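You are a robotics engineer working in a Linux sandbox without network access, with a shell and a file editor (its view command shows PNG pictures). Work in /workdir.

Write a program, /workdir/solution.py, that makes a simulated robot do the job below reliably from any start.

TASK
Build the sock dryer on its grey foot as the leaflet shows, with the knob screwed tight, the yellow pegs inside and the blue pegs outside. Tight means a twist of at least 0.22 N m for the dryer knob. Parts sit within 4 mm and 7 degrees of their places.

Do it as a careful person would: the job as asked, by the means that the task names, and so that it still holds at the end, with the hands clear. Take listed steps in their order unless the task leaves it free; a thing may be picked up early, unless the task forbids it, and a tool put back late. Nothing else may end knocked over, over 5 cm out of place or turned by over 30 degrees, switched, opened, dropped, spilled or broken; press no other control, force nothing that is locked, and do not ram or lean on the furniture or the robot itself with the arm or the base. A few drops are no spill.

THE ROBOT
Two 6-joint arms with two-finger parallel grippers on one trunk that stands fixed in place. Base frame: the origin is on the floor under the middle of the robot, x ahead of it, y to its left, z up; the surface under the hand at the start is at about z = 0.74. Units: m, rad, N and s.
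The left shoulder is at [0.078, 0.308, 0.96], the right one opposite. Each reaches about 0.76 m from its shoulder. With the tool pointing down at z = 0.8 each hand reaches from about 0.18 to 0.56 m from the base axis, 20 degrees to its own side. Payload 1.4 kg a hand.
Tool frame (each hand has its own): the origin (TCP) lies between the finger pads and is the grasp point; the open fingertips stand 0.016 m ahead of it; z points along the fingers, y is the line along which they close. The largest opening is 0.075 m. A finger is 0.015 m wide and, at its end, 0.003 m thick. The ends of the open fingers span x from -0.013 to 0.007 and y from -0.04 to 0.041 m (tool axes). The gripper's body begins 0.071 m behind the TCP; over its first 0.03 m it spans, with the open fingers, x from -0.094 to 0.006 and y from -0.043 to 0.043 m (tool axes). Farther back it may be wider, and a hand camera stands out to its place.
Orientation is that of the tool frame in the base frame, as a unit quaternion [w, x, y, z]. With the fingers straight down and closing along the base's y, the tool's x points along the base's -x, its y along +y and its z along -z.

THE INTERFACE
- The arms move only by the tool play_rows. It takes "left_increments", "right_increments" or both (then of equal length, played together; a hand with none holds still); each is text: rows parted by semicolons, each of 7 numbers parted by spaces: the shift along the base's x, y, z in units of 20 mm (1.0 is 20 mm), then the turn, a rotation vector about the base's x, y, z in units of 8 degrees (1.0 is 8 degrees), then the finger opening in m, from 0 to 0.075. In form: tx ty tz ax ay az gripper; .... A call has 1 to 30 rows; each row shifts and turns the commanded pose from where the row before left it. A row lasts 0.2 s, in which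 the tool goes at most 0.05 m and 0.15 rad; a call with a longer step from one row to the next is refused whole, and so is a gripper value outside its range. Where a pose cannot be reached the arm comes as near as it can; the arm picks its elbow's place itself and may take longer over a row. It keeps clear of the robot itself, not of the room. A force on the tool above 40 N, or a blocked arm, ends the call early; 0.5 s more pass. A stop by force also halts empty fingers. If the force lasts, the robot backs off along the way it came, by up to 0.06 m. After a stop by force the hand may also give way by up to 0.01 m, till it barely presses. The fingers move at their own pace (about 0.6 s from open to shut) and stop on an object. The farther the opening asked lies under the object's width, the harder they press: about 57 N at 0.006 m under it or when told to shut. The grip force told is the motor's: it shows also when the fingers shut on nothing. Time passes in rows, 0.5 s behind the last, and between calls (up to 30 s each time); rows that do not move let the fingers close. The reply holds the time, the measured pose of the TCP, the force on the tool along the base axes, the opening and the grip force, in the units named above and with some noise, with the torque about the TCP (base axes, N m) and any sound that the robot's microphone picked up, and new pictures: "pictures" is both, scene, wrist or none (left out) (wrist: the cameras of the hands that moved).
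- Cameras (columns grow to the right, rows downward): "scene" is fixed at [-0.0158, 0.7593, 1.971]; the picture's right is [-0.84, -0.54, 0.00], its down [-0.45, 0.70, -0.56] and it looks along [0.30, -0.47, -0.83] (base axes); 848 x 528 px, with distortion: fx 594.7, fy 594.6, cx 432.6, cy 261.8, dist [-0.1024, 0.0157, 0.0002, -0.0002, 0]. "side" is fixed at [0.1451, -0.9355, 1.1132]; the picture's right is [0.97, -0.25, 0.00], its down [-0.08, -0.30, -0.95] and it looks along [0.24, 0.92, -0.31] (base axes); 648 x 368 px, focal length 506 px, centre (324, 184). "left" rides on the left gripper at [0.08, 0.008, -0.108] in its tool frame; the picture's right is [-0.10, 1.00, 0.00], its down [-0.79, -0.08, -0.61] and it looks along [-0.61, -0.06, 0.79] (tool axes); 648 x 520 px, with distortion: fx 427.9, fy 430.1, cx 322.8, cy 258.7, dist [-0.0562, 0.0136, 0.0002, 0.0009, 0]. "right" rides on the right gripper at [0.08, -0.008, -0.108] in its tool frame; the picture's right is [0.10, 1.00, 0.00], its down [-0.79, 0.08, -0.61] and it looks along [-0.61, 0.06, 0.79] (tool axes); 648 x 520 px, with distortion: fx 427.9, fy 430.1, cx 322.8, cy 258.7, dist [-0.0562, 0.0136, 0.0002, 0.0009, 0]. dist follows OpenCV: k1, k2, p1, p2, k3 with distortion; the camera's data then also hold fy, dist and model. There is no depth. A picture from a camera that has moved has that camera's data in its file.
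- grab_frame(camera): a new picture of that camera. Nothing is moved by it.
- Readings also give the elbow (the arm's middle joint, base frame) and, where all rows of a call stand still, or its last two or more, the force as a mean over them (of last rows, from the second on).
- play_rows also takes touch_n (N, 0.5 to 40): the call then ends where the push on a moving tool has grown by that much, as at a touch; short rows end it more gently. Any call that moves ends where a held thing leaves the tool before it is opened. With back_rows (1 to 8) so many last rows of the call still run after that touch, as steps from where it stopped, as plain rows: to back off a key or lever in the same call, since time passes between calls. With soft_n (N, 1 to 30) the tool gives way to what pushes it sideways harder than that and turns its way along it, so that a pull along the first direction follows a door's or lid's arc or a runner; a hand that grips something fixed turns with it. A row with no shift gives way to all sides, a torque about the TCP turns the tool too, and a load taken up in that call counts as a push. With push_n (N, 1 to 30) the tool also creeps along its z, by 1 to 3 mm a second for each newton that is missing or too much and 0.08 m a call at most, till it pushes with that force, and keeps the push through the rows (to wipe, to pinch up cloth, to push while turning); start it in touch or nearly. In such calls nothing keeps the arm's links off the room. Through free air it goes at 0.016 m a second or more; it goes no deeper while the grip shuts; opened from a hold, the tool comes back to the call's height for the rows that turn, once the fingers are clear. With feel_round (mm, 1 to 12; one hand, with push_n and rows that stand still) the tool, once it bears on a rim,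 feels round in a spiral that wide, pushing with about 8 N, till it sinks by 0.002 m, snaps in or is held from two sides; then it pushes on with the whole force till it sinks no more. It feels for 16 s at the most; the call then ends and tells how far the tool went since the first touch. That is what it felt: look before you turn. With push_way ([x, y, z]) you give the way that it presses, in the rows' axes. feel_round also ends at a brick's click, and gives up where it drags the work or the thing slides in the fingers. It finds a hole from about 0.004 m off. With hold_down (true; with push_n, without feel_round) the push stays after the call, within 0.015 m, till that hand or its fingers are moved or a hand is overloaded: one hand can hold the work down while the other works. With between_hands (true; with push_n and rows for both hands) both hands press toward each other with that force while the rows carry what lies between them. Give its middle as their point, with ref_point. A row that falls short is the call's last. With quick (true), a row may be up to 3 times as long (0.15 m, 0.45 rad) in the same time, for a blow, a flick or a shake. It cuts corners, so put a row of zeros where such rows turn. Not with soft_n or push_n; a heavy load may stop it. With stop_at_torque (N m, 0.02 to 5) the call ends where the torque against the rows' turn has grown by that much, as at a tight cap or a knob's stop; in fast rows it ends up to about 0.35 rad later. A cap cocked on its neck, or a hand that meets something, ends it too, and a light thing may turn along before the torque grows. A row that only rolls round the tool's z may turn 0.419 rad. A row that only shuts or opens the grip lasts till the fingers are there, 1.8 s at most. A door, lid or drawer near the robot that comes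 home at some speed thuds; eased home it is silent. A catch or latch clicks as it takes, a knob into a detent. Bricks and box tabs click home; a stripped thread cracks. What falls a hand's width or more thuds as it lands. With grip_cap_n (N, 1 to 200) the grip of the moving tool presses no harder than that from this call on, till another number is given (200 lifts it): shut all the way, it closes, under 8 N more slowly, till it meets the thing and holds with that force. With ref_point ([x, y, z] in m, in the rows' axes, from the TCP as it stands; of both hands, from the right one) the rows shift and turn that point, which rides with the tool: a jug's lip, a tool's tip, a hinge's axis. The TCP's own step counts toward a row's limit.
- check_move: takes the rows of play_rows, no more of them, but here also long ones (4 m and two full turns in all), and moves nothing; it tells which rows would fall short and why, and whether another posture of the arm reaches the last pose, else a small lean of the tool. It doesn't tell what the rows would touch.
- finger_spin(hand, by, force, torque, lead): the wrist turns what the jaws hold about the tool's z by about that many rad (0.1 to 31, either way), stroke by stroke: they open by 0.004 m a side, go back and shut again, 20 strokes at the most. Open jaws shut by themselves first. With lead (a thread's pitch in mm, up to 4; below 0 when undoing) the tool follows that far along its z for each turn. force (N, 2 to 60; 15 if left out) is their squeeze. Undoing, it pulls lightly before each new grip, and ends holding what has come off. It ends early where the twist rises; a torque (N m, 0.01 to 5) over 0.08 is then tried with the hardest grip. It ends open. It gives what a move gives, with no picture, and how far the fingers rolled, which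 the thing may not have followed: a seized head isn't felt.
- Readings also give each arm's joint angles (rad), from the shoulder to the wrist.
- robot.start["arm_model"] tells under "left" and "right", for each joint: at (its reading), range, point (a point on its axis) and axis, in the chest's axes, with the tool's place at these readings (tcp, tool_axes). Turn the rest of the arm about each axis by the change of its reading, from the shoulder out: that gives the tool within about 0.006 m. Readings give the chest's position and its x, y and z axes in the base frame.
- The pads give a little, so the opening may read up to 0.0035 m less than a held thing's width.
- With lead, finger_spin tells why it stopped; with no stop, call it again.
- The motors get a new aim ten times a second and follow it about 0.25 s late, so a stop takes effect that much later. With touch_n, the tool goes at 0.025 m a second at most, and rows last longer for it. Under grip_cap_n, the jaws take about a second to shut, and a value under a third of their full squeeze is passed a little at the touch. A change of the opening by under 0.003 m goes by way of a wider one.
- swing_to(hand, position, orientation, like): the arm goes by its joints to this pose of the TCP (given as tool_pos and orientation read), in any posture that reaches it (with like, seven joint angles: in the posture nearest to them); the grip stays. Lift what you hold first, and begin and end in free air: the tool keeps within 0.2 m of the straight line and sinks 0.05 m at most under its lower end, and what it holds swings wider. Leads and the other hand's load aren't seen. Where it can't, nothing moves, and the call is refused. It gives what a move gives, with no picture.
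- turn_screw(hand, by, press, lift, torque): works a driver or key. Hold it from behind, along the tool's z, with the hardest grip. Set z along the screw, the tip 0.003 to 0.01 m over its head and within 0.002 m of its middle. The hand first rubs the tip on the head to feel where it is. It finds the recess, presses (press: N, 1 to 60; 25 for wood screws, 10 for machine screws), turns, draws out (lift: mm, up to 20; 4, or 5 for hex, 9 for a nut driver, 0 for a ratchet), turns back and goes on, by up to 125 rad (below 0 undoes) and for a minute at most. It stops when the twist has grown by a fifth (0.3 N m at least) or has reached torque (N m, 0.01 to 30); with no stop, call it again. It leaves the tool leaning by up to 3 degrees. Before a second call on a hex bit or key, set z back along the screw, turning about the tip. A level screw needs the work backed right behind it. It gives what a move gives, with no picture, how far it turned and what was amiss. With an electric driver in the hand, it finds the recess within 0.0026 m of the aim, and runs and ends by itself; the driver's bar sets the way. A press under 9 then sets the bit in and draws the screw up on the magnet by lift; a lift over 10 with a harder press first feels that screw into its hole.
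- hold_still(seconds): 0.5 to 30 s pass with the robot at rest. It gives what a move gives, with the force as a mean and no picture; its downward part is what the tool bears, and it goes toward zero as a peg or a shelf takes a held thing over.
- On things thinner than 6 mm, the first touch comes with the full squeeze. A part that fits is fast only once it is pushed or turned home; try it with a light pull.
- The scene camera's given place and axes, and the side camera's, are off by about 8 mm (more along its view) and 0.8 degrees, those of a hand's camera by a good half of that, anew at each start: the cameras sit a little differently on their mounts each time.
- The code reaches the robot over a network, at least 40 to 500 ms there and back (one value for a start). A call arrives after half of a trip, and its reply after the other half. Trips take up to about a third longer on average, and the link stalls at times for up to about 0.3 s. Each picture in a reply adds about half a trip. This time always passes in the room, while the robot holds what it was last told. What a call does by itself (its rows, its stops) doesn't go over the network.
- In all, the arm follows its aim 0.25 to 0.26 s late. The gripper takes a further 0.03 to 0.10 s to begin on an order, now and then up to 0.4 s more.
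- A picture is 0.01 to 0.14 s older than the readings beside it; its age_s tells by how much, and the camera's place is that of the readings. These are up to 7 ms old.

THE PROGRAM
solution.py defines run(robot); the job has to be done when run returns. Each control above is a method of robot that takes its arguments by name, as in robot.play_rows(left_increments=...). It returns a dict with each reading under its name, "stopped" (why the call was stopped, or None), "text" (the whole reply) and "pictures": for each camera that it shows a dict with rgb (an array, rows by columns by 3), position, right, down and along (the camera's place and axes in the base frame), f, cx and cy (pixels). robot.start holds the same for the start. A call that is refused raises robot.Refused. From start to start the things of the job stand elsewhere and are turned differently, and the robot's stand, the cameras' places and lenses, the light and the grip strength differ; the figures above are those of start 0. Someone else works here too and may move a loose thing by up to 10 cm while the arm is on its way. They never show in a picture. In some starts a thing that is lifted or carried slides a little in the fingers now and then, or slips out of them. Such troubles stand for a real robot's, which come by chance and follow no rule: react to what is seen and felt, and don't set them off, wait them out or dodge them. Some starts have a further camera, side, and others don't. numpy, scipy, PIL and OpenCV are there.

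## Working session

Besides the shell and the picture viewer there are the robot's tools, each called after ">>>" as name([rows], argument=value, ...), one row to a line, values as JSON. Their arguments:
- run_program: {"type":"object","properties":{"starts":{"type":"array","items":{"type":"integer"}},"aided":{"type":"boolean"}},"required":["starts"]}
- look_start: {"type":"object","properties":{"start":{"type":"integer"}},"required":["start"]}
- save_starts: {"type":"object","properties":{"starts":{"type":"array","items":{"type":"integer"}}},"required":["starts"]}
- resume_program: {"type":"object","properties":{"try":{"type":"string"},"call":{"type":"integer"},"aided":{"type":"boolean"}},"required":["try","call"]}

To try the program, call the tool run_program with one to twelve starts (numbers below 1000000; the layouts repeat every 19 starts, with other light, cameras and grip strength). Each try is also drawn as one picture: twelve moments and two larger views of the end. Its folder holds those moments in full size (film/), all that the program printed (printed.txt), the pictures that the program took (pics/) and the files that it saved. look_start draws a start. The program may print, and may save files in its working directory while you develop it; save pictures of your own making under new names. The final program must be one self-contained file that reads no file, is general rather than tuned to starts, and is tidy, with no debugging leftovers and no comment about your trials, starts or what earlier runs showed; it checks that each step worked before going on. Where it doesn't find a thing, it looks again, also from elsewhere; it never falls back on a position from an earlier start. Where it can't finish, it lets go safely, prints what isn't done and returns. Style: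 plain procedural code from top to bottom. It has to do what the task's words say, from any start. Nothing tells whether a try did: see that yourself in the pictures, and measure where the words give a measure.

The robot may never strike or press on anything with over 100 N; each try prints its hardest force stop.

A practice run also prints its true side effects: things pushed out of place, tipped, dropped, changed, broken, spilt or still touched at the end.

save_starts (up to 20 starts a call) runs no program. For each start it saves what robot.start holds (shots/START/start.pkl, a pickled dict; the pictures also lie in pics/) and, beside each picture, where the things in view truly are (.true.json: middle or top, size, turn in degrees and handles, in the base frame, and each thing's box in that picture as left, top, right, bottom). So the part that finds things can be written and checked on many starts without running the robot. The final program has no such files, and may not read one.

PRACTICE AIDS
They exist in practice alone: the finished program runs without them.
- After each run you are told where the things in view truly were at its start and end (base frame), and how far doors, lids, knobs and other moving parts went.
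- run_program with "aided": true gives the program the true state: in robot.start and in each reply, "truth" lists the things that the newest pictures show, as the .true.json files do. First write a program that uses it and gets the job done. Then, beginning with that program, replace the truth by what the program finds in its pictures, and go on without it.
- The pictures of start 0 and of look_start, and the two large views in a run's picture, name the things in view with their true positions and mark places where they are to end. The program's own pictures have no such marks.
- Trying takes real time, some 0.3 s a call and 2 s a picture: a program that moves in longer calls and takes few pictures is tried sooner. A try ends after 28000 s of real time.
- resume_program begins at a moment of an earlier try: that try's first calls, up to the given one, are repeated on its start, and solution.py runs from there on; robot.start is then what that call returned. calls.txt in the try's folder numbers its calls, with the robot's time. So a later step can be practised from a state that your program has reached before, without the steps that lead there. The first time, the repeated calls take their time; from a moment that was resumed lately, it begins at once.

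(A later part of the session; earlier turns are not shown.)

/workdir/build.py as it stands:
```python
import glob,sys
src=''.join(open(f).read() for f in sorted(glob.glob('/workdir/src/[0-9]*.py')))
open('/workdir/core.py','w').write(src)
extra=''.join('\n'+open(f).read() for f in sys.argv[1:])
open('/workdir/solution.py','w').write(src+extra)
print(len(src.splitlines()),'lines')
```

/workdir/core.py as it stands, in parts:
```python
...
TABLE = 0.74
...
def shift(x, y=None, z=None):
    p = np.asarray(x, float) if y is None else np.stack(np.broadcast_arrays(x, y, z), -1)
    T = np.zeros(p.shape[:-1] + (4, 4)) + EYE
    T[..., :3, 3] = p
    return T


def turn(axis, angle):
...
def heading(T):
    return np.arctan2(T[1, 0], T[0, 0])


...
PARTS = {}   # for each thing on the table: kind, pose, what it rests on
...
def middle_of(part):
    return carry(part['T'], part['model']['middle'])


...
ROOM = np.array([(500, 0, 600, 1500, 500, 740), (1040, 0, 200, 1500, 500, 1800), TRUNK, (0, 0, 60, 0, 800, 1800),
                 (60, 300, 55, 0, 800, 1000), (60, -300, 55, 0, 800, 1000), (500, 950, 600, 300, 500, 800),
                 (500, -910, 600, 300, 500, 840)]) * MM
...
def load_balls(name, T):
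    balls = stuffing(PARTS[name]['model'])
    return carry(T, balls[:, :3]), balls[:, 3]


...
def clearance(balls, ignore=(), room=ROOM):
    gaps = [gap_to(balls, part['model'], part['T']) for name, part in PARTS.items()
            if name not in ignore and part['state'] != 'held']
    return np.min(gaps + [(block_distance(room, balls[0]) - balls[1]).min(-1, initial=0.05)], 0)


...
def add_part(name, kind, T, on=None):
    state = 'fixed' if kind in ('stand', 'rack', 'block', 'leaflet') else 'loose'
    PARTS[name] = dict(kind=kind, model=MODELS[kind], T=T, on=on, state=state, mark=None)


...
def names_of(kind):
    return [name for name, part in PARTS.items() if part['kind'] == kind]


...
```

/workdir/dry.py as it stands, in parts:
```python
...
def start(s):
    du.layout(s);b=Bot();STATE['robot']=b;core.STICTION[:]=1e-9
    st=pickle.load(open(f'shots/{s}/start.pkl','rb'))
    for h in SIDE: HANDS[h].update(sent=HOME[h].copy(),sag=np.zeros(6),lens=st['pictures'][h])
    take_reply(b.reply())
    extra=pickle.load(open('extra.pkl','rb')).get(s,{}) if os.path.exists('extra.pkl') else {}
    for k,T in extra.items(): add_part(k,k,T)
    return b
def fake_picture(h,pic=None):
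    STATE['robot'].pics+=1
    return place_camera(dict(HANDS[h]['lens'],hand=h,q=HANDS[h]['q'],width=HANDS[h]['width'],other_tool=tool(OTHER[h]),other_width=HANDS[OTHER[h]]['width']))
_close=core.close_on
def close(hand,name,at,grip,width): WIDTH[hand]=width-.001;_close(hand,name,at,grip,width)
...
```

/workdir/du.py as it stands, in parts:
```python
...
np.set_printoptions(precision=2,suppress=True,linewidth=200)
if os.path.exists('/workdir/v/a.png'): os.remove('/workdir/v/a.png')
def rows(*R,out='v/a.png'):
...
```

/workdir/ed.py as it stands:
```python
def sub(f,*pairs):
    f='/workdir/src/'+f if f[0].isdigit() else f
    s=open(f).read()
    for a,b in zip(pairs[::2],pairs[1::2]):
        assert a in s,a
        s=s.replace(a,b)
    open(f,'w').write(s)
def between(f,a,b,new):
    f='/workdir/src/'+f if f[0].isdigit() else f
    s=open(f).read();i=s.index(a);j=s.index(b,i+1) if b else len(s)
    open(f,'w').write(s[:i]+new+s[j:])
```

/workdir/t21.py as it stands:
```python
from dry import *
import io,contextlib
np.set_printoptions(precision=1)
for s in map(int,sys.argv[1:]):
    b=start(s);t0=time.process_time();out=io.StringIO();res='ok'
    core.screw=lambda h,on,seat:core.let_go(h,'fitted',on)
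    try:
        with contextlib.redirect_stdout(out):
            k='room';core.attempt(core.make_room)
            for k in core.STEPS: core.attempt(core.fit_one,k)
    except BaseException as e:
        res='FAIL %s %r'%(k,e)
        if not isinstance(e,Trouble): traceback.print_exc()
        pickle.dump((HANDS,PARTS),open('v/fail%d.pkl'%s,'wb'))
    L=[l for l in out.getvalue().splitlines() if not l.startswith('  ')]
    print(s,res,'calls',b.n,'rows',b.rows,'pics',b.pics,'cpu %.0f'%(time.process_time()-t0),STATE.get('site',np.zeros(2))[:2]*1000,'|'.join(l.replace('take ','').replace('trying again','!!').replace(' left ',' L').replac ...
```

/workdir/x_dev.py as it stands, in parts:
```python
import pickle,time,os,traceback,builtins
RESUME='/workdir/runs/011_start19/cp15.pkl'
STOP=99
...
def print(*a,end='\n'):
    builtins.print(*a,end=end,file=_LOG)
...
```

```bash
cd /workdir && python - <<'E'
from ed import *
sub('dry.py',"    for k,T in extra.items(): add_part(k,k,T)\n","""    for k,T in extra.items(): add_part(k,k,T)
    if 'knob' not in PARTS:
        P=shift(np.random.default_rng(s).uniform([.25,-.1,TABLE],[.55,.4,TABLE+1e-9],(99,3)));add_part('knob','knob',P[0]);PARTS['knob']['T']=P[np.argmax(clearance(load_balls('knob',P),['knob'],ROOM[1:])>.03)]
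    for a in names_of('arm'):
        if 'rack' not in PARTS and PARTS[a]['T'][2,2]>.995: add_part('rack','rack',shift([*middle_of(PARTS[a])[:2],TABLE])@turn(2,heading(PARTS[a]['T'])+np.pi/2))
""")
E
sed -i "s#^RESUME=.*#RESUME=None#; s/^MAXCALLS=.*/MAXCALLS=650/" x_dev.py && python build.py x_dev.py && (nice -n 19 python t21.py 2 3 4 5 6 7 8 9 10 11 12 13 14 15 16 17 18 0 > dry.txt 2>&1 &)
```

```text
2155 lines
```

>>> run_program(starts=[19,23,24])

```text
start 19: the program ran to its end; ended at 863 s after 524 calls; force stops 0; side effects: dryer post is still touched; picture: runs/013_start19/film.png
truly, at the start (base frame, m): dryer foot middle [0.355, -0.033, 0.766], turned 170.0 degrees; drip dish middle [0.382, 0.398, 0.753], turned -97.0 degrees; square post middle [0.536, 0.207, 0.855], turned -96.0 degrees; dryer hub middle [0.607, 0.376, 0.751], turned 139.0 degrees; dryer arm middle [0.357, -0.398, 0.746], turned -96.0 degrees; yellow sock peg middle [0.514, -0.186, 0.788], turned -102.0 degrees; blue sock peg middle [0.561, -0.196, 0.788], turned -102.0 degrees; dryer arm middle [0.491, 0.091, 0.749], turned 71.0 degrees; yellow sock peg middle [0.504, -0.231, 0.788], turned -102.0 degrees; blue sock peg middle [0.551, -0.241, 0.788], turned -102.0 degrees; dryer arm middle [0.307, -0.246, 0.759], turned -89.0 degrees; yellow sock peg middle [0.542, -0.286, 0.788], turned -102.0 degrees; blue sock peg middle [0.495, -0.276, 0.788], turned -102.0 degrees; dryer arm middle [0.373, 0.107, 0.749], turned 69.0 degrees; yellow sock peg middle [0.532, -0.331, 0.788], turned -102.0 degrees; blue sock peg middle [0.485, -0.321, 0.788], turned -102.0 degrees
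truly, at the end (base frame, m): dryer foot middle [0.297, 0.021, 0.766], turned 176.0 degrees; drip dish middle [0.297, 0.022, 0.771], turned -9.0 degrees; square post middle [0.292, 0.03, 0.913], turned 176.0 degrees; dryer hub middle [0.607, 0.376, 0.751], turned 139.0 degrees; dryer arm middle [0.357, -0.398, 0.746], turned -96.0 degrees; yellow sock peg middle [0.514, -0.186, 0.788], turned -102.0 degrees; blue sock peg middle [0.561, -0.196, 0.788], turned -102.0 degrees; dryer arm middle [0.491, 0.091, 0.749], turned 71.0 degrees; yellow sock peg middle [0.504, -0.231, 0.788], turned -102.0 degrees; blue sock peg middle [0.551, -0.241, 0.788], turned -102.0 degrees; dryer arm middle [0.307, -0.246, 0.759], turned -89.0 degrees; yellow sock peg middle [0.542, -0.286, 0.788], turned -102.0 degrees; blue sock peg middle [0.495, -0.276, 0.788], turned -102.0 degrees; dryer arm middle [0.343, 0.225, 0.749], turned 4.0 degrees; yellow sock peg middle [0.532, -0.331, 0.788], turned -102.0 degrees; blue sock peg middle [0.485, -0.321, 0.788], turned -102.0 degrees
ended: Trouble('gave up')
step 2 calls 524 cpu 56

start 23: the program ran to its end; ended at 1144 s after 650 calls; force stops 0; side effects: dryer knob is still touched; picture: runs/013_start23/film.png
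truly, at the start (base frame, m): dryer foot middle [0.4, 0.062, 0.766], turned -10.0 degrees; drip dish middle [0.265, 0.402, 0.753], turned -94.0 degrees; square post middle [0.516, 0.271, 0.855], turned -62.0 degrees; dryer hub middle [0.592, 0.373, 0.751], turned -64.0 degrees; dryer arm middle [0.256, -0.421, 0.749], turned -4.0 degrees; yellow sock peg middle [0.413, -0.113, 0.788], turned -75.0 degrees; blue sock peg middle [0.459, -0.101, 0.788], turned -75.0 degrees; dryer arm middle [0.227, -0.078, 0.749], turned 80.0 degrees; yellow sock peg middle [0.425, -0.158, 0.788], turned -75.0 degrees; blue sock peg middle [0.471, -0.145, 0.788], turned -75.0 degrees; dryer arm middle [0.292, -0.256, 0.759], turned -88.0 degrees; yellow sock peg middle [0.483, -0.19, 0.788], turned -75.0 degrees; blue sock peg middle [0.437, -0.202, 0.788], turned -75.0 degrees; dryer arm middle [0.304, -0.118, 0.749], turned 71.0 degrees; yellow sock peg middle [0.495, -0.234, 0.788], turned -75.0 degrees; blue sock peg middle [0.449, -0.246, 0.788], turned -75.0 degrees
truly, at the end (base frame, m): dryer foot middle [0.284, 0.025, 0.766], turned 1.0 degrees; drip dish middle [0.284, 0.025, 0.771], turned -3.0 degrees; square post middle [0.284, 0.025, 0.865], turned -179.0 degrees; dryer hub middle [0.284, 0.025, 0.944], turned -91.0 degrees; dryer arm middle [0.218, 0.026, 0.95], turned 180.0 degrees; yellow sock peg middle [0.413, -0.113, 0.788], turned -75.0 degrees; blue sock peg middle [0.459, -0.101, 0.788], turned -75.0 degrees; dryer arm middle [0.349, 0.024, 0.95], turned -1.0 degrees; yellow sock peg middle [0.425, -0.158, 0.788], turned -75.0 degrees; blue sock peg middle [0.471, -0.145, 0.788], turned -75.0 degrees; dryer arm middle [0.283, -0.04, 0.95], turned -91.0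 degrees; yellow sock peg middle [0.483, -0.19, 0.788], turned -75.0 degrees; blue sock peg middle [0.437, -0.202, 0.788], turned -75.0 degrees; dryer arm middle [0.285, 0.091, 0.95], turned 90.0 degrees; yellow sock peg middle [0.495, -0.234, 0.788], turned -75.0 degrees; blue sock peg middle [0.449, -0.246, 0.788], turned -75.0 degrees
ended: SystemExit('too many calls')
step 8 calls 651 cpu 78

start 24: the program ran to its end; ended at 1370 s after 622 calls; force stops 0; side effects: dryer post is still touched; picture: runs/013_start24/film.png
truly, at the start (base frame, m): dryer foot middle [0.344, 0.152, 0.766], turned -94.0 degrees; drip dish middle [0.331, 0.475, 0.753], turned -88.0 degrees; square post middle [0.534, 0.363, 0.855], turned -94.0 degrees; dryer hub middle [0.531, 0.488, 0.751], turned -86.0 degrees; dryer arm middle [0.204, 0.209, 0.749], turned 15.0 degrees; yellow sock peg middle [0.434, -0.032, 0.788], turned -102.0 degrees; blue sock peg middle [0.481, -0.042, 0.788], turned -102.0 degrees; dryer arm middle [0.23, -0.041, 0.749], turned 16.0 degrees; yellow sock peg middle [0.425, -0.077, 0.788], turned -102.0 degrees; blue sock peg middle [0.472, -0.087, 0.788], turned -102.0 degrees; dryer arm middle [0.26, -0.171, 0.759], turned -104.0 degrees; yellow sock peg middle [0.462, -0.132, 0.788], turned -102.0 degrees; blue sock peg middle [0.415, -0.123, 0.788], turned -102.0 degrees; dryer arm middle [0.307, -0.183, 0.759], turned -104.0 degrees; yellow sock peg middle [0.453, -0.177, 0.788], turned -102.0 degrees; blue sock peg middle [0.406, -0.168, 0.788], turned -102.0 degrees
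truly, at the end (base frame, m): dryer foot middle [0.292, 0.044, 0.766], turned -91.0 degrees; drip dish middle [0.293, 0.044, 0.771], turned -87.0 degrees; square post middle [0.21, 0.019, 1.053], turned 180.0 degrees; dryer hub middle [0.531, 0.488, 0.751], turned -86.0 degrees; dryer arm middle [0.204, 0.209, 0.749], turned 15.0 degrees; yellow sock peg middle [0.434, -0.032, 0.788], turned -102.0 degrees; blue sock peg middle [0.481, -0.042, 0.788], turned -102.0 degrees; dryer arm middle [0.244, -0.271, 0.749], turned -12.0 degrees; yellow sock peg middle [0.425, -0.077, 0.788], turned -102.0 degrees; blue sock peg middle [0.472, -0.087, 0.788], turned -102.0 degrees; dryer arm middle [0.26, -0.171, 0.759], turned -104.0 degrees; yellow sock peg middle [0.462, -0.132, 0.788], turned -102.0 degrees; blue sock peg middle [0.415, -0.123, 0.788], turned -102.0 degrees; dryer arm middle [0.307, -0.183, 0.759], turned -104.0 degrees; yellow sock peg middle [0.453, -0.177, 0.788], turned -102.0 degrees; blue sock peg middle [0.406, -0.168, 0.788], turned -102.0 degrees
ended: Trouble('gave up')
step 2 calls 622 cpu 71
```

```bash
cd /workdir; tail -n +2 runs/013_start23/log.txt | cut -c1-190 | awk '/^  stroke/{n++; if(n>12 && n%5) next} {print}' | head -150
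```

```text
== step 0 room call 15 pics 12 cpu 25
trying again: the foot is not where it was
  foot [-194.4  -50.2   -0.     0.    -0.    10.3] [-1.1, 1.4, -0.4] [ -0. -35. -18.  -0.  27.   1.] [0. 0. 0. 0. 0. 0.]
  foot [-193.1  -50.6   -0.     0.     0.    10. ] [10.8, -3.6, -3.8] [ 20. -46.  13.   2.  15.  31.] [-1.3  0.3  2.8 -0.2 -1.4  0.3]
  foot [-190.3  -51.3   -0.     0.     0.     8.9] [10.2, -1.1, -4.2] [ 34. -45.  18.  29. -14.  38.] [-4.1  1.   3.3  0.3 -2.5  1.4]
  foot [-171.1  -45.7   -0.     0.     0.     8. ] [5.1, 0.2, -3.4] [ 22. -38.   4.  34. -28.  23.] [-23.3  -4.5   0.5   0.7  -0.4   2.3]
  foot [-168.9  -45.7   -0.     0.     0.     8.1] [11.6, 0.3, -5.2] [ 38. -42.  17.  50. -52.  53.] [-25.4  -4.5   2.5   0.2  -2.    2.2]
  foot [-149.3  -40.    -0.     0.     0.     7.5] [6.6, 0.5, -4.5] [ 25. -36.   6.  51. -65.  42.] [-45.1 -10.2   0.6   0.7  -0.3   2.8]
  foot [-137.   -37.5   -0.     0.     0.     7.2] [11.9, -1.8, -4.7] [ 27. -38.  12.  49. -79.  53.] [-57.4 -12.7   1.1   0.5  -0.6   3.1]
  foot [-122.   -35.1   -0.     0.     0.     6.3] [6.9, 0.1, -4.1] [ 26. -40.  15.  42. -90.  51.] [-72.4 -15.1   0.5   0.7  -0.2   4. ]
  foot [-106.7  -32.9   -0.     0.     0.     6. ] [9.3, -1.2, -4.4] [  27.  -38.   12.   37. -100.   59.] [-87.7 -17.4   0.6   0.6  -0.2   4.3]
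  foot [-90.4 -29.8  -0.    0.    0.    5.1] [6.8, 0.2, -3.9] [  24.  -37.    9.   33. -108.   56.] [-104.   -20.5    0.4    0.6   -0.1    5.2]
  foot [-75.6 -26.5  -0.    0.    0.    4.7] [8.8, -1.8, -4.4] [  26.  -33.    5.   31. -112.   66.] [-118.8  -23.8    0.8    0.2   -0.1    5.6]
  foot [-61.4 -23.2  -0.    0.   -0.    2.9] [9.4, -0.3, -5.8] [  30.  -35.   13.   19. -115.   55.] [-133.   -27.     1.     0.4    0.1    7.4]
  foot [-45.7 -18.9  -0.    0.   -0.    2.5] [8.3, -1.0, -3.9] [  30.  -31.    9.   16. -117.   60.] [-148.7  -31.3    0.9    0.2    0.     7.8]
  foot [-30.4 -14.4  -0.    0.   -0.    0.8] [8.3, 1.5, -3.3] [  33.  -28.   10.    8. -116.   47.] [-164.   -35.9    1.1    0.1    0.2    9.5]
  foot [-16.1  -8.7  -0.    0.   -0.    0.2] [9.2, 1.3, -1.5] [  36.  -25.    9.    4. -115.   45.] [-178.3  -41.5    1.2    0.1    0.1   10.1]
  foot [-4.5 -2.8 -0.   0.   0.  -0.1] [10.0, 0.8, -1.5] [  42.  -23.   12.   -1. -118.   50.] [-189.9  -47.5    1.3    0.1   -0.1   10.4]
  foot [-3.5 -2.4 -0.   0.   0.   0. ] [12.1, 0.7, -0.3] [  51.  -17.    9.   -1. -124.   59.] [-190.8  -47.9    1.8    0.    -0.4   10.3]
  foot [-3.  -2.  -0.   0.   0.   0.2] [12.1, 3.2, -0.3] [  56.  -11.    5.    0. -134.   67.] [-191.4  -48.3    1.7    0.1   -0.6   10.1]
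  foot [ 4.5  1.8 -0.   0.   0.   0. ] [8.0, 3.6, -1.0] [  42.   -7.    3.   -3. -136.   54.] [-198.9  -52.     1.     0.1   -0.1   10.3]
  foot [ 4.6  2.2 -0.   0.  -0.   0. ] [6.8, 3.8, -0.8] [  29.   -4.    2.   -6. -136.   41.] [-199.   -52.4    0.9    0.1    0.    10.3]
  foot [ 4.8  2.5 -0.   0.  -0.   0.1] [3.2, 4.5, 0.2] [  16.   -2.    1.   -9. -135.   30.] [-199.2  -52.7    0.7    0.     0.1   10.2]
  foot [ 4.4  2.4 -0.   0.  -0.   0.1] [1.5, 2.7, 0.3] [   2.   -0.    1.  -12. -135.   18.] [-198.8  -52.6    0.6    0.1    0.    10.2]
  foot [ 4.1  2.  -0.   0.  -0.  -0. ] [0.1, 2.2, 2.4] [  -8.    1.    1.  -16. -131.    7.] [-198.5  -52.3    0.5   -0.     0.2   10.3]
  foot [ 3.4  1.5 -0.   0.  -0.  -0.1] [-0.6, 3.0, 3.1] [ -11.    2.    4.  -23. -117.    2.] [-197.7  -51.8    0.4   -0.2    0.8   10.4]
  foot [ 3.1  1.5 -0.   0.  -0.  -0.3] [-0.4, 0.4, 4.9] [-12.   5.   4. -26. -99.  -4.] [-197.4  -51.8    0.3   -0.5    0.9   10.6]
  foot [ 2.8  1.4 -0.   0.  -0.  -0.3] [-3.8, 2.5, 4.1] [-12.   6.   6. -32. -80.  -8.] [-197.2  -51.7    0.3   -0.4    1.    10.6]
  foot [ 2.5  1.5 -0.   0.  -0.  -0.3] [-2.8, 2.7, 4.4] [-11.   9.   8. -36. -60. -12.] [-196.9  -51.8    0.6   -0.5    1.    10.6]
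== step 1 dish call 109 pics 24 cpu 35
take dish left 0.3
  peck dish l [ 0.6  0.7 38.3] [ 0.7  0.  35.6] [-0.7  0.2 33.7] [94, 0]
  peck dish l [ 2.5  4.  37.3] [-0.3 -0.3 36.8] [-2.2 -1.9 34. ] [96, 0]
  sway [-2.8 -1.6 34. ]
  peck dish l [ 0.9 -0.2 38.5] [-1.2 -0.7 37.8] [-0.9 -0.6 24.7] [95, 0]
  press 0.005 [-1.1 -1.   0.5] 
== step 2 post call 146 pics 30 cpu 38
take post left 0.4
  peck post l [ 1.7 -1.1 39.9] [ 0.5 -1.6 39.5] [ 1.1 -2.4 36.5] [73, 0, 71, 0, 40, 76]
  peck post l [ 0.  -0.2 41.5] [-1.6 -1.9 37.9] [ 1.6 -0.8 36.3] [75, 0, 76, 0]
  sway [ 1.3  0.3 36.5]
  peck post l [-0.7  0.2 41. ] [ 0.7 -2.1 38.6] [ 3.4  2.7 25.7] [74, 0, 74, 0]
  press 0.005 [3.4 2.3 6.2]   press 0.012 [4.1 3.  5.1]   sway [6.6 2.8 3.6]  press 0.022 [7.5 3.7 1.5]   sway [9.7 4.  1.7]
  peck post l [-7.3 -1.3 40.7] [ 0.1 -0.2 39. ] [-0.1 -0.3 36.1] [72, 0, 73, 0]
  sway [ 0.8 -0.2 36.7]
  peck post l [-2.7 -0.  40.3] [-0.7 -2.2 39. ] [ 1.1  2.6 36.2] [70, 0, 70, 0]
  sway [ 2.1  3.2 36.6]
  peck post l [-0.1 -0.2 40.5] [-0.8 -1.8 38.7] [ 2.3  0.1 36.2] [74, 0, 75, 0]
  sway [ 2.9  1.6 36.6]
  peck post l [-0.3  1.2 39.4] [-2.5 -0.3 38. ] [-2.5 -1.2 36.3] [75, 0, 74, 0]
  sway [-1.5 -0.8 36.6]
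  peck post l [-3.5 -1.8 40. ] [ 0.5 -0.2 38.9] [ 2.5  2.6 27.6] [76, 0, 76, 0, 40, 69]
  press 0.005 [ 4.2  3.9 12.9]   press 0.012 [ 4.8  3.9 10.8]   sway [6.1 3.4 6. ]  press 0.022 [9.7 5.  3. ]   sway [11.1  4.1  1.7]
trying again: the post does not go in
  peck post l [ 2.3  1.5 41.4] [-0.1  0.2 39. ] [ 0.3  0.3 36.4] [74, 0, 74, 0, 42, 75]
  peck post l [-0.5  0.7 41.6] [-2.6 -0.4 37.3] [ 0.4  0.5 36.3] [73, 0, 74, 0]
  sway [ 2.3  1.5 26.3]
  press 0.005 [ 3.5  2.  11.1]   press 0.012 [6.1 3.3 5.5]   sway [6.5 3.2 1.9]  press 0.022 [10.8  3.8  0.9] 
== step 3 hub call 276 pics 56 cpu 46
take hub left 0.7
  peck hub l [-0.5  0.7 41.3] [-1.2  1.5 41.3] [ 0.4 -1.7 27.3] [86, 78]
  press 0.005 [ 1.9 -4.  -0.2] 
== step 4 arm call 300 pics 60 cpu 51
take arm0 right 0.6
  peck arm0 r [ 1.  -0.9 24.4] [-0.3  0.8 23.3] [ 0.1  1.1 11. ] [74, 98]
  press 0.005 [-4.   1.   0.4] 
== step 5 arm call 322 pics 64 cpu 54
take arm1 right 1.4
  peck arm1 l [ 1.2  0.3 25.2] [ 1.4  1.3 21.8] [-0.6 -0.8 11.3] [97, 85]
  press 0.005 [-1.2 -1.4  0.1] 
== step 6 arm call 361 pics 71 cpu 58
take arm2 right 1.8
  peck arm2 l [ 2.  -1.5 25.6] [-0.3 -0.4 22.7] [ 0.8  1.3 10.1] [98, 81]
  press 0.005 [-1.7  4.4  0.7] 
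== step 7 arm call 403 pics 78 cpu 62
take arm3 right 2.3
  peck arm3 l [-2.9  1.7 23.6] [-0.2  0.6 22.3] [ 0.7 -1.7 10.3] [91, 88]
  press 0.005 [ 3.  -2.3 -0.4] 
== step 8 knob call 438 pics 85 cpu 65
take knob left 0.8
  peck knob l [ 1.5 -0.6  9.7] [-0.8 -0.1  7.9] [ 0.7 -1.3  7.3] [57, 84, 57, 87, 66, 76]
  stroke 0 None [1.7 2.9 7. ] -109.5 twist -0.06 [-0.01, 0.13, 0.05] [-2.5, 2.6, 2.1] [ -9.  24.   4.   4.  10. -26.] 0.0387
  pull [ 1.9  2.  14.3]
  stroke 1 None [-0.8 -0.   1.5] -109.4 twist -0.06 [0.01, 0.0, 0.04] [-2.4, 1.7, 0.2] [ -9.  14.  -1.   5. -10. -21.] 0.0371
  pull [-0.8 -0.1  5. ]
  stroke 2 None [0.5 0.5 0.5] -109.4 twist -0.10 [-0.03, 0.09, 0.08] [-3.2, 1.6, 0.1] [-10.  15.  -9.   7.  -4. -24.] 0.038
  stroke 3 None [0.8 0.5 1.6] -109.2 twist -0.10 [0.03, 0.06, 0.08] [-2.4, 1.3, -0.4] [ -8.  13.  -1.  -2.   3. -27.] 0.0381
  stroke 4 None [1.6 1.2 2.2] -109.2 twist -0.07 [0.01, 0.12, 0.06] [-2.0, 2.0, 0.9] [-11.  18.  -4.   1.   4. -31.] 0.037
  stroke 5 None [0.8 1.5 1.4] -109.2 twist -0.07 [0.02, 0.1, 0.06] [-2.5, 1.2, 1.0] [-11.  13.  -1.   4.   3. -26.] 0.0389
  stroke 6 None [1.4 1.9 1.5] -109.2 twist -0.08 [0.04, 0.09, 0.07] [-2.4, 1.2, -0.6] [-10.  13.  -2.   6.   6. -31.] 0.037
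  stroke 7 None [0.6 1.3 1.9] -109.2 twist -0.07 [0.0, 0.07, 0.05] [-2.6, 0.7, 0.5] [ -9.  11.   2.   3.   5. -26.] 0.0386
  stroke 8 None [1.1 2.  1.1] -109.2 twist -0.11 [-0.03, 0.14, 0.1] [-2.0, 1.0, -0.1] [-12.   9.   1.   7.   3. -29.] 0.0381
  stroke 9 None [-0.1  2.6  1.2] -109.3 twist -0.06 [-0.02, 0.04, 0.05] [-1.5, 1.8, 0.7] [-13.   7.   4.  10.  -2. -25.] 0.0376
  stroke 10 None [-0.1  1.8  1.5] -109.4 twist -0.07 [-0.05, 0.09, 0.05] [-2.5, 1.8, 0.3] [-11.   1.  12.  -1.  -1. -24.] 0.0386
  stroke 11 None [1.1 2.6 1.7] -109.4 twist -0.08 [-0.02, 0.11, 0.07] [-2.5, 0.5, 0.0] [ -9.   6.   7.   4.   7. -27.] 0.037
  stroke 14 None [0.7 2.1 2.2] -109.3 twist -0.07 [-0.02, 0.05, 0.06] [-2.5, 1.9, 1.2] [ -8.   5.  12.   3.   3. -22.] 0.0379
  [567 stopped: stopped in row 4 (left hand): the torque grew by the amount asked; the commanded pose is now the measured one]
  lead 0.02 [ 0.4 -0.9  1.4] -17.1 twist -0.20 [0.26, 0.11, 0.19] [0.3, -2.0, 5.6] [ -8.  13.  15.  -5.  -9. -11.]
  lead 0.04 [ 0.1 -0.7  1.5] -17.7 twist -0.24 [0.23, 0.03, 0.23] [-0.7, -1.2, 3.4] [ -8.   9.   5. -11. -12. -21.]
  lead 0.06 [-0.1 -0.6  1.6] -18.4 twist -0.30 [0.23, 0.02, 0.29] [0.0, -1.4, 4.9] [ -8.   5.  26. -16. -15. -29.]
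  lead 0.08 [-0.2 -0.6  1.5] -19.5 twist -0.31 [0.22, -0.05, 0.29] [-1.3, -2.9, 5.9] [ -8.   4.  28. -18. -14. -30.]
  lead 0.1 [-0.5 -0.7  1.6] -20.6 twist -0.33 [0.26, 0.01, 0.32] [-0.1, -2.3, 6.0] [ -7.   6.  26. -15. -14. -29.]
  lead 0.12 [-0.8 -0.9  1.3] -21.6 twist -0.32 [0.18, -0.01, 0.31] [-1.3, -1.3, 3.6] [ -6.   7.  23. -11. -14. -31.]
  [579 stopped: stopped in row 3 (left hand): the torque grew by the amount asked; the commanded pose is now the measured one]
  lead 0.02 [ 2.3 -1.6  0.9] -4.9 twist 0.04 [0.05, 0.06, -0.04] [-0.5, 0.5, 2.6] [ -8.   9.  22. -28.  -5. -13.]
  lead 0.04 [ 2.  -1.2  1. ] -5.7 twist -0.07 [0.15, 0.13, 0.07] [-0.6, -0.3, 4.0] [ -9.   4.  27. -32.  -8. -20.]
  lead 0.06 [ 1.6 -0.6  1.3] -6.3 twist -0.12 [0.16, 0.09, 0.1] [0.0, -2.2, 4.6] [-11. -11.  35. -39. -12. -31.]
  lead 0.08 [ 1.5 -0.8  1.3] -7.1 twist -0.25 [0.21, 0.04, 0.23] [-0.3, -2.8, 3.4] [-12. -18.  34. -39. -16. -39.]
  lead 0.1 [ 1.5 -0.8  1.3] -7.7 twist -0.32 [0.24, -0.01, 0.3] [0.4, -2.4, 2.9] [-12. -19.  35. -41. -18. -48.]
  lead 0.12 [ 1.6 -1.2  1.2] -8.5 twist -0.40 [0.31, -0.03, 0.37] [-1.1, -3.2, 3.5] [-12. -17.  33. -41. -20. -54.]
  [591 stopped: stopped in row 3 (left hand): the torque grew by the amount asked; the commanded pose is now the measured one]
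  stroke 19 stopped in row 3 (left hand): the torque grew by the amount asked; the commanded pose is now the measured one [ 1.8 -0.7  1.8] -2.8 twist 0.07 [0.02, -0.04, -0.05] [-1.5, 2.6, 0.
  lead 0.02 [ 0.9 -0.7  1.4] -3.8 twist -0.03 [0.11, 0.05, 0.03] [-0.2, 0.3, 3.0] [-10.   4.  28. -31.  -8. -13.]
  lead 0.04 [ 0.5 -0.5  1.7] -4.5 twist -0.11 [0.12, 0.09, 0.1] [1.0, -2.0, 2.9] [-11. -17.  33. -36. -13. -22.]
  lead 0.06 [ 0.3 -0.2  1.6] -5.2 twist -0.23 [0.21, 0.04, 0.22] [0.2, -1.9, 4.1] [-12. -20.  37. -40. -17. -31.]
  lead 0.08 [ 0.6 -0.7  1.6] -6.0 twist -0.37 [0.28, 0.04, 0.36] [-0.7, -1.9, 3.0] [-11. -15.  31. -36. -16. -36.]
  lead 0.1 [ 0.5 -0.8  1.6] -6.7 twist -0.46 [0.32, 0.05, 0.44] [-1.1, -2.8, 4.1] [-12. -18.  34. -40. -19. -45.]
  lead 0.12 [ 0.6 -1.1  1.6] -7.8 twist -0.47 [0.34, 0.02, 0.45] [-1.4, -3.2, 4.2] [-11. -15.  30. -38. -19. -45.]
  [603 stopped: stopped in row 3 (left hand): the torque grew by the amount asked; the commanded pose is now the measured one]
  lead 0.02 [0.  0.4 2.2] -5.3 twist -0.01 [0.03, 0.07, 0.01] [0.1, 0.7, 3.2] [ -6.  11.  17. -19.  -7.  -6.]
  lead 0.04 [-0.7  0.3  2.3] -6.1 twist -0.13 [0.13, 0.04, 0.13] [-0.7, -0.8, 4.9] [-10.   6.  29. -25. -11. -12.]
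  lead 0.06 [-1.   0.5  2.3] -6.7 twist -0.23 [0.11, 0.02, 0.23] [-0.4, -0.1, 3.8] [-10.   1.  35. -31. -13. -22.]
  lead 0.08 [-0.9  0.3  2.5] -7.2 twist -0.40 [0.15, 0.05, 0.38] [0.0, -3.2, 4.1] [-11. -17.  36. -35. -19. -35.]
  lead 0.1 [-0.6  0.1  2.6] -8.1 twist -0.50 [0.21, 0.08, 0.48] [0.3, -3.3, 5.0] [-12. -12.  30. -30. -20. -40.]
  lead 0.12 [-0.9  0.3  2.2] -8.6 twist -0.56 [0.19, 0.06, 0.55] [-0.3, -2.2, 6.7] [-13.   1.  35. -35. -25. -51.]
  [615 stopped: stopped in row 3 (left hand): the torque grew by the amount asked; the commanded pose is now the measured one]
  lead 0.02 [ 0.7 -0.3  2. ] -5.2 twist -0.07 [0.06, 0.13, 0.06] [-1.4, -0.7, 4.0] [-10.   8.  27. -30.  -7.  -7.]
  lead 0.04 [ 0.3 -0.3  1.9] -5.9 twist -0.12 [0.15, 0.11, 0.12] [-1.8, 0.2, 4.3] [ -9.   4.  32. -35.  -9. -15.]
  lead 0.06 [ 0.2 -0.3  1.9] -6.4 twist -0.25 [0.2, 0.12, 0.24] [-1.6, -1.4, 6.6] [ -9.   2.  35. -39. -14. -27.]
  lead 0.08 [ 0.3 -0.1  2. ] -7.3 twist -0.37 [0.19, 0.09, 0.36] [-2.1, -1.4, 5.3] [-12.  -3.  38. -43. -18. -33.]
  lead 0.1 [ 0.6 -1.   2.3] -8.3 twist -0.45 [0.32, 0.04, 0.43] [-1.5, -3.1, 4.8] [ -9.  -8.  27. -35. -14. -34.]
  lead 0.12 [ 0.3 -0.8  2.1] -8.9 twist -0.43 [0.25, 0.05, 0.42] [-2.5, -1.7, 5.0] [ -9.   4.  32. -41. -19. -44.]
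  [627 stopped: stopped in row 3 (left hand): the torque grew by the amount asked; the commanded pose is now the measured one]
  lead 0.02 [-1.6 -0.4  1. ] -3.9 twist -0.00 [-0.01, -0.04, 0.01] [-1.8, 1.8, 0.3] [ -5.   8.  11. -11. -11. -11.]
  lead 0.04 [-2.   0.2  0.7] -5.0 twist -0.04 [0.05, 0.06, 0.04] [-0.5, -0.7, 2.4] [  8.   2.  27. -22. -15. -12.]
  lead 0.06 [-1.8  0.3  0.9] -6.0 twist -0.15 [0.19, 0.09, 0.14] [0.6, -2.0, 2.7] [  6. -10.  22. -18. -18. -16.]
  lead 0.08 [-1.9  0.3  0.8] -7.2 twist -0.14 [0.1, 0.04, 0.14] [-0.3, 0.6, 2.3] [ -9.   1.  28. -24. -17. -16.]
  lead 0.1 [-1.8  0.1  1.1] -7.6 twist -0.26 [0.16, 0.06, 0.24] [-0.5, -3.4, 2.8] [ -9. -14.  26. -24. -20. -29.]
  lead 0.12 [-2.1  0.1  1. ] -8.3 twist -0.32 [0.2, 0.04, 0.31] [-0.2, -1.7, 3.3] [ -9.  -6.  26. -25. -23. -36.]
  [639 stopped: stopped in row 3 (left hand): the torque grew by the amount asked; the commanded pose is now the measured one]
  lead 0.02 [1.2 0.5 2.7] -3.2 twist -0.06 [0.02, 0.13, 0.06] [-1.9, 0.6, 3.1] [-12.  10.  28. -34.   6. -10.]
  lead 0.04 [0.7 0.7 2.7] -4.3 twist -0.13 [0.09, 0.07, 0.13] [-1.3, -0.5, 5.3] [-11.   5.  34. -39.  -8. -11.]
  lead 0.06 [0.5 0.9 2.4] -5.0 twist -0.22 [0.08, 0.06, 0.21] [-1.2, -1.7, 5.7] [-12.  -6.  39. -44. -10. -20.]
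  lead 0.08 [1.2 0.4 2.8] -5.6 twist -0.32 [0.3, 0.01, 0.31] [-0.5, -1.7, 4.8] [-13. -10.  30. -40. -13. -29.]
  lead 0.1 [1.  0.8 2.5] -6.4 twist -0.42 [0.13, 0.06, 0.4] [-2.1, -2.7, 7.0] [-13.   3.  35. -45. -15. -38.]
  lead 0.12 [ 1.6 -0.2  2.6] -7.1 twist -0.45 [0.3, 0.05, 0.43] [-1.0, -2.8, 4.5] [-14.  -4.  26. -41. -20. -45.]
Traceback (most recent call last):
  File "solution.py", line 2213, in run
    attempt(make_room) if k==0 else attempt(fit_one,STEPS[k-1])
                                    ~~~~~~~^^^^^^^^^^^^^^^^^^^^
```

```bash
cd /workdir && grep -v '^  foot' runs/013_start19/log.txt | tail -n +2 | cut -c1-170 | head -24; echo;  grep -v '^  foot' runs/013_start24/log.txt | tail -n +2 | cut -c1-170 | head -24; cat dry.txt | cut -c1-330
```

```text
== step 0 room call 15 pics 12 cpu 25
== step 1 dish call 52 pics 17 cpu 28
take dish left 0.3
  peck dish l [ 1.  -0.1 37.7] [ 1.5  1.1 34.9] [ 0.9  0.9 33.5] [97, 0]
  peck dish l [ 0.5  1.  37.1] [ 0.2  0.9 34.8] [-0.3  0.  33.7] [98, 0]
  sway [-0.3  0.3 34. ]
  peck dish l [ 1.2  0.6 37.8] [ 0.6  0.4 36.2] [-0.3 -0.6 24.6] [98, 0]
  press 0.005 [-0.  -0.9  0.3] 
== step 2 post call 92 pics 23 cpu 32
take post left 0.5
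  peck post l [-1.3  1.3 39.5] [-0.2 -0.7 38.1] [ 0.  -0.5 37.2] [77, 0, 66, 0]
  peck post l [ 7.1  0.2 36.5] [-0.6 -3.4 37.6] [ 0.8 -2.1 34.9] [74, 0, 72, 0, 50, 73]
  sway [ 0.4  0.8 35.4]
  peck post l [-2.7 -3.3 43.1] [-0.6  0.4 39.3] [ 0.4 -0.4 36.6] [76, 0, 77, 0, 44, 69]
  sway [ 1.8 -0.1 36.9]
  peck post l [ 1.4 -0.4 41.4] [ 1.3  0.1 40.2] [ 2.8  1.8 27.9] [72, 0, 71, 0, 64, 82]
  press 0.005 [ 4.5  3.1 14.2]   press 0.012 [ 6.3  3.4 11.7]   sway [7.4 3.7 2.5]  press 0.022 [9.3 3.9 1.5]   sway [11.5  4.1  1.9]
  peck post l [-10.7  -1.6  42.8] [ 3.1  0.6 39.6] [ 2.6 -1.  35.7] [72, 0, 72, 0, 54, 76]
  sway [ 3.4 -0.3 36.4]
  peck post l [ 1.8  0.6 41.3] [-1.7 -1.3 38.4] [ 2.5  1.6 36.8] [72, 0, 72, 0, 71, 83]
  sway [ 4.3  1.1 36.8]
  peck post l [-1.  -0.4 42.2] [-0.2 -2.  38.3] [-0.6 -2.  37.3] [71, 0, 71, 0, 70, 65]
  sway [ 1.4 -2.4 37.4]
  peck post l [-0.9  0.1 42.6] [-0.8  1.  38.7] [ 1.2  1.4 37.3] [76, 0, 75, 0, 69, 72]

== step 0 room call 15 pics 12 cpu 23
== step 1 dish call 54 pics 17 cpu 26
take dish left 0.3
  peck dish l [-1.3  0.5 37.4] [ 1.   0.4 35.5] [-0.1 -1.  22.9] [91, 0]
  press 0.005 [ 1.2 -0.6 -0.8] 
== step 2 post call 77 pics 21 cpu 35
take post left 0.4
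  peck post l [-3.2 -2.3 47.5] [-4.  -1.2 43.6] [-5.  -0.4 41.8] [78, 0, 79, 0, 51, 81]
  peck post l [-2.8  2.3 58.4] [-2.7  0.9 57.2] [-2.7  2.1 42.7] [77, 0, 78, 0, 56, 84]
  sway [-3.3  1.3 42.3]
  peck post l [-3.6  1.3 59.1] [-3.1  1.1 55.5] [-3.4  1.4 52.7] [78, 0, 79, 0]
  sway [-5.   0.4 51.4]
  peck post l [-5.1  3.  66.3] [-7.1  4.8 64.1] [-8.7  6.2 47.7] [84, 0, 84, 0, 46, 79]
  sway [-7.1  1.5 52.4]
  peck post l [-6.2  5.6 67. ] [-7.2  4.8 62.4] [-6.5  5.9 49.7] [74, 0, 74, 0, 42, 84]
  sway [-6.5  1.9 50.6]
  peck post l [-7.   3.8 67.3] [-6.7  3.6 65. ] [-8.6  5.5 50.7] [77, 0, 78, 0]
  sway [-7.2  2.8 51.1]
  peck post l [-4.9  5.1 67.1] [-5.7  3.7 64.6] [-10.2   3.7  50.6] [73, 0, 73, 0]
  sway [-8.2  3.7 50.5]
  peck post l [-7.8  4.5 66.7] [-6.6  3.5 63.9] [-8.   3.9 49.6] [77, 0, 76, 0]
  sway [-9.2  2.6 51. ]
trying again: the post does not go in
  peck post l [-7.   5.4 66.3] [-7.5  4.9 63.8] [-6.9  3.2 51.3] [76, 0, 75, 0]
2 FAIL arm Trouble('gave up') calls 156 rows 1075 pics 40 cpu 26 [290.  20.] dish L0.3|post L0.5|hub L0.5|arm1 R0.6|arm2 R1.8|arm3 R2.9|!!: no way to up the arm|!!: no way to up the arm|!!: no way to up the arm|!!: no way to up the arm|!!: no way to up the arm
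3 FAIL arm Trouble('gave up') calls 117 rows 830 pics 34 cpu 51 [290.   0.] dish L0.3|post L0.2|hub L1.1|arm1 L0.4|arm2 L1.3|arm3 R1.8|!!: no way to up the arm|!!: no way to up the arm|!!: no way to up the arm|!!: no way to up the arm|!!: no way to up the arm
4 ok calls 316 rows 2375 pics 101 cpu 66 [290.  20.] dish L0.3|post L0.3|hub L0.7|arm2 R0.5|arm0 R1.2|arm1 R2.0|arm3 R3.0|!!: no way to hand the arm3 over|knob L0.9|yellow0 R1.0|yellow1 R1.1|yellow6 R1.3|yellow7 R1.4|blue2 R1.0|blue3 R1.2|blue4 R1.4|blue5 R1.6
5 ok calls 315 rows 2323 pics 98 cpu 99 [290.  30.] dish L0.3|post L0.5|hub L0.5|arm2 L0.4|arm3 R0.8|arm0 L1.4|arm1 R1.3|!!: no free way|knob R0.9|yellow6 R1.0|yellow0 R1.1|yellow1 R1.4|yellow7 R1.4|blue3 R1.0|blue2 R1.2|blue4 L1.3|blue5 R1.6
6 ok calls 311 rows 2358 pics 98 cpu 43 [290.  30.] dish L0.3|post L0.7|hub L0.9|arm3 R0.5|arm0 R2.0|arm1 L3.3|arm2 R2.7|knob R0.9|yellow0 R1.0|yellow1 R1.1|yellow6 R1.4|yellow7 R1.8|blue2 R1.0|blue3 R1.2|blue4 R1.6|blue5 R1.7
7 FAIL arm Trouble('gave up') calls 114 rows 776 pics 30 cpu 22 [290.  20.] dish L0.3|post L0.5|hub L0.7|arm1 L1.5|arm2 R2.1|!!: no way to up the arm|!!: no way to up the arm|!!: no way to up the arm|!!: no way to up the arm|!!: no way to up the arm
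8 ok calls 331 rows 2477 pics 102 cpu 167 [290.  20.] !!: no free way|!!: no free way|!!: no free way|!!: no free way|dish L0.3|post L0.3|hub L0.5|arm1 R0.5|arm2 R0.8|arm0 R2.2|arm3 R2.3|knob L0.9|yellow0 R1.0|yellow1 R1.1|yellow6 R1.3|yellow7 R1.4|blue2 R1.0|blue3 R1.2|blue4 R1.6|blue5 R1.7|!!: no free way
9 ok calls 294 rows 2263 pics 95 cpu 60 [290.  20.] dish L0.3|post L0.2|hub L0.5|arm2 R0.5|arm0 R2.3|arm1 R1.3|arm3 L1.9|knob L0.9|yellow0 R1.0|yellow1 R1.1|yellow6 R1.3|yellow7 R1.4|blue2 R1.0|blue3 R1.2|blue4 R1.6|blue5 R1.7
10 FAIL arm Trouble('gave up') calls 121 rows 901 pics 34 cpu 41 [290.  20.] dish L0.3|post L0.2|hub L0.5|arm2 L0.4|arm0 R1.3|arm3 R1.7|!!: no free way|!!: no way to up the arm|!!: no way to up the arm|!!: no way to up the arm|!!: no way to up the arm|!!: no way to up the arm
11 FAIL arm Trouble('gave up') calls 154 rows 1065 pics 40 cpu 26 [290.  20.] dish L0.3|post L0.2|hub L0.5|arm1 R0.4|arm2 R1.3|arm3 R1.9|!!: no way to up the arm|!!: no way to up the arm|!!: no way to up the arm|!!: no way to up the arm|!!: no way to up the arm
12 FAIL arm Trouble('gave up') calls 134 rows 913 pics 37 cpu 22 [290.  20.] dish L0.3|post L0.2|hub L0.5|arm2 R0.5|arm0 R1.7|arm1 R1.7|!!: no way to up the arm|!!: no way to up the arm|!!: no way to up the arm|!!: no way to up the arm|!!: no way to up the arm
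13 ok calls 301 rows 2230 pics 98 cpu 61 [290.  20.] dish L0.3|post L0.7|hub L2.0|arm3 R0.3|arm0 R0.8|arm2 L2.1|arm1 R3.1|!!: no way to hand the arm1 over|knob R0.9|yellow0 R1.0|yellow1 R1.3|yellow6 R1.3|yellow7 R1.9|!!: no place to look from|blue2 R1.0|blue3 R1.2|blue4 R1.6|blue5 R2.6
14 FAIL arm Trouble('gave up') calls 145 rows 1030 pics 40 cpu 37 [290.  20.] dish L0.3|post L0.2|hub L0.5|arm0 R1.2|arm2 R1.7|arm3 R1.6|!!: no way to up the arm|!!: no way to up the arm|!!: no way to up the arm|!!: no way to up the arm|!!: no way to up the arm
15 ok calls 340 rows 2616 pics 107 cpu 70 [290.  20.] dish L0.3|post L0.2|hub L0.5|arm0 R1.6|arm1 R1.3|arm3 R1.4|arm2 R3.5|knob L0.9|yellow0 R1.0|yellow6 R1.1|yellow1 R1.3|yellow7 R1.4|blue2 R1.0|blue3 R1.2|blue4 R1.4|blue5 R1.6
16 ok calls 300 rows 2240 pics 96 cpu 88 [290.  20.] dish L0.3|post L0.5|hub L0.5|arm2 R0.6|arm3 R0.6|arm0 R2.0|arm1 R1.6|knob L0.9|yellow0 R1.0|yellow1 R1.1|yellow6 R1.3|yellow7 R1.4|!!: no free way|blue2 R1.0|blue3 R1.2|blue5 R1.6|blue4 R1.6
17 ok calls 292 rows 2319 pics 95 cpu 50 [290.  20.] dish L0.3|post L0.2|hub L0.5|arm3 R0.5|arm0 R1.5|arm1 R1.5|arm2 R1.8|knob R0.9|yellow0 R1.0|yellow1 R1.1|yellow6 R1.3|yellow7 R1.4|blue2 R1.0|blue3 R1.2|blue4 R1.4|blue5 R1.5
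18 FAIL arm Trouble('gave up') calls 137 rows 917 pics 37 cpu 16 [290.  40.] dish L0.3|post L0.3|hub L0.5|arm2 R0.5|arm1 R1.6|arm3 R1.6|!!: no way to up the arm|!!: no way to up the arm|!!: no way to up the arm|!!: no way to up the arm|!!: no way to up the arm
0 ok calls 292 rows 2169 pics 98 cpu 33 [290.  20.] dish L0.3|post L0.5|hub L0.7|arm0 R0.4|arm2 R0.5|arm1 L1.5|arm3 L2.8|knob L0.9|yellow0 R1.0|yellow1 R1.1|!!: no place to look from|yellow6 R1.3|yellow7 R1.7|blue2 R1.0|blue3 R1.2|blue5 R1.6|blue4 R1.6
```

```bash
cd /workdir
cat > ov.py <<'E'
"""ov.py run n1 n2 ... [-s scale] [-c x0,y0,x1,y1] [-w cols]: contact sheet of overlays"""
import sys,cv2,numpy as np,glob,os
a=sys.argv[1:];o=dict(s='0.5',c='0,0,1296,1040',w='2')
for k in 'scw':
    if '-'+k in a: i=a.index('-'+k);o[k]=a[i+1];del a[i:i+2]
d=glob.glob('/workdir/runs/'+a[0]+'*')[0];F=sorted(glob.glob(d+'/o*.jpg'));N=[int(os.path.basename(f)[1:5]) for f in F];sel=[]
for t in a[1:]:
    lo,hi=(t.split('-')*2)[:2];sel+=[f for f,n in zip(F,N) if int(lo)<=n<=int(hi)]
x0,y0,x1,y1=map(int,o['c'].split(','));s=float(o['s']);w=int(o['w']);I=[]
for f in sel:
    im=cv2.imread(f);c=im[y0:y1,x0:x1].copy();c[:36,:min(700,x1-x0)]=im[:36,:min(700,x1-x0)];I.append(cv2.resize(c,None,fx=s,fy=s,interpolation=cv2.INTER_AREA))
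I+=[I[0]*0]*(-len(I)%w);cv2.imwrite('/workdir/v/a.png',np.vstack([np.hstack(I[k:k+w]) for k in range(0,len(I),w)]));print([os.path.basename(f) for f in sel])
E
python ov.py 013_start19 93-135 -s 0.33 -w 3
```

```text
['o0095.jpg', 'o0104.jpg', 'o0106.jpg', 'o0108.jpg', 'o0111.jpg', 'o0113.jpg', 'o0121.jpg', 'o0123.jpg', 'o0131.jpg', 'o0132.jpg']
```

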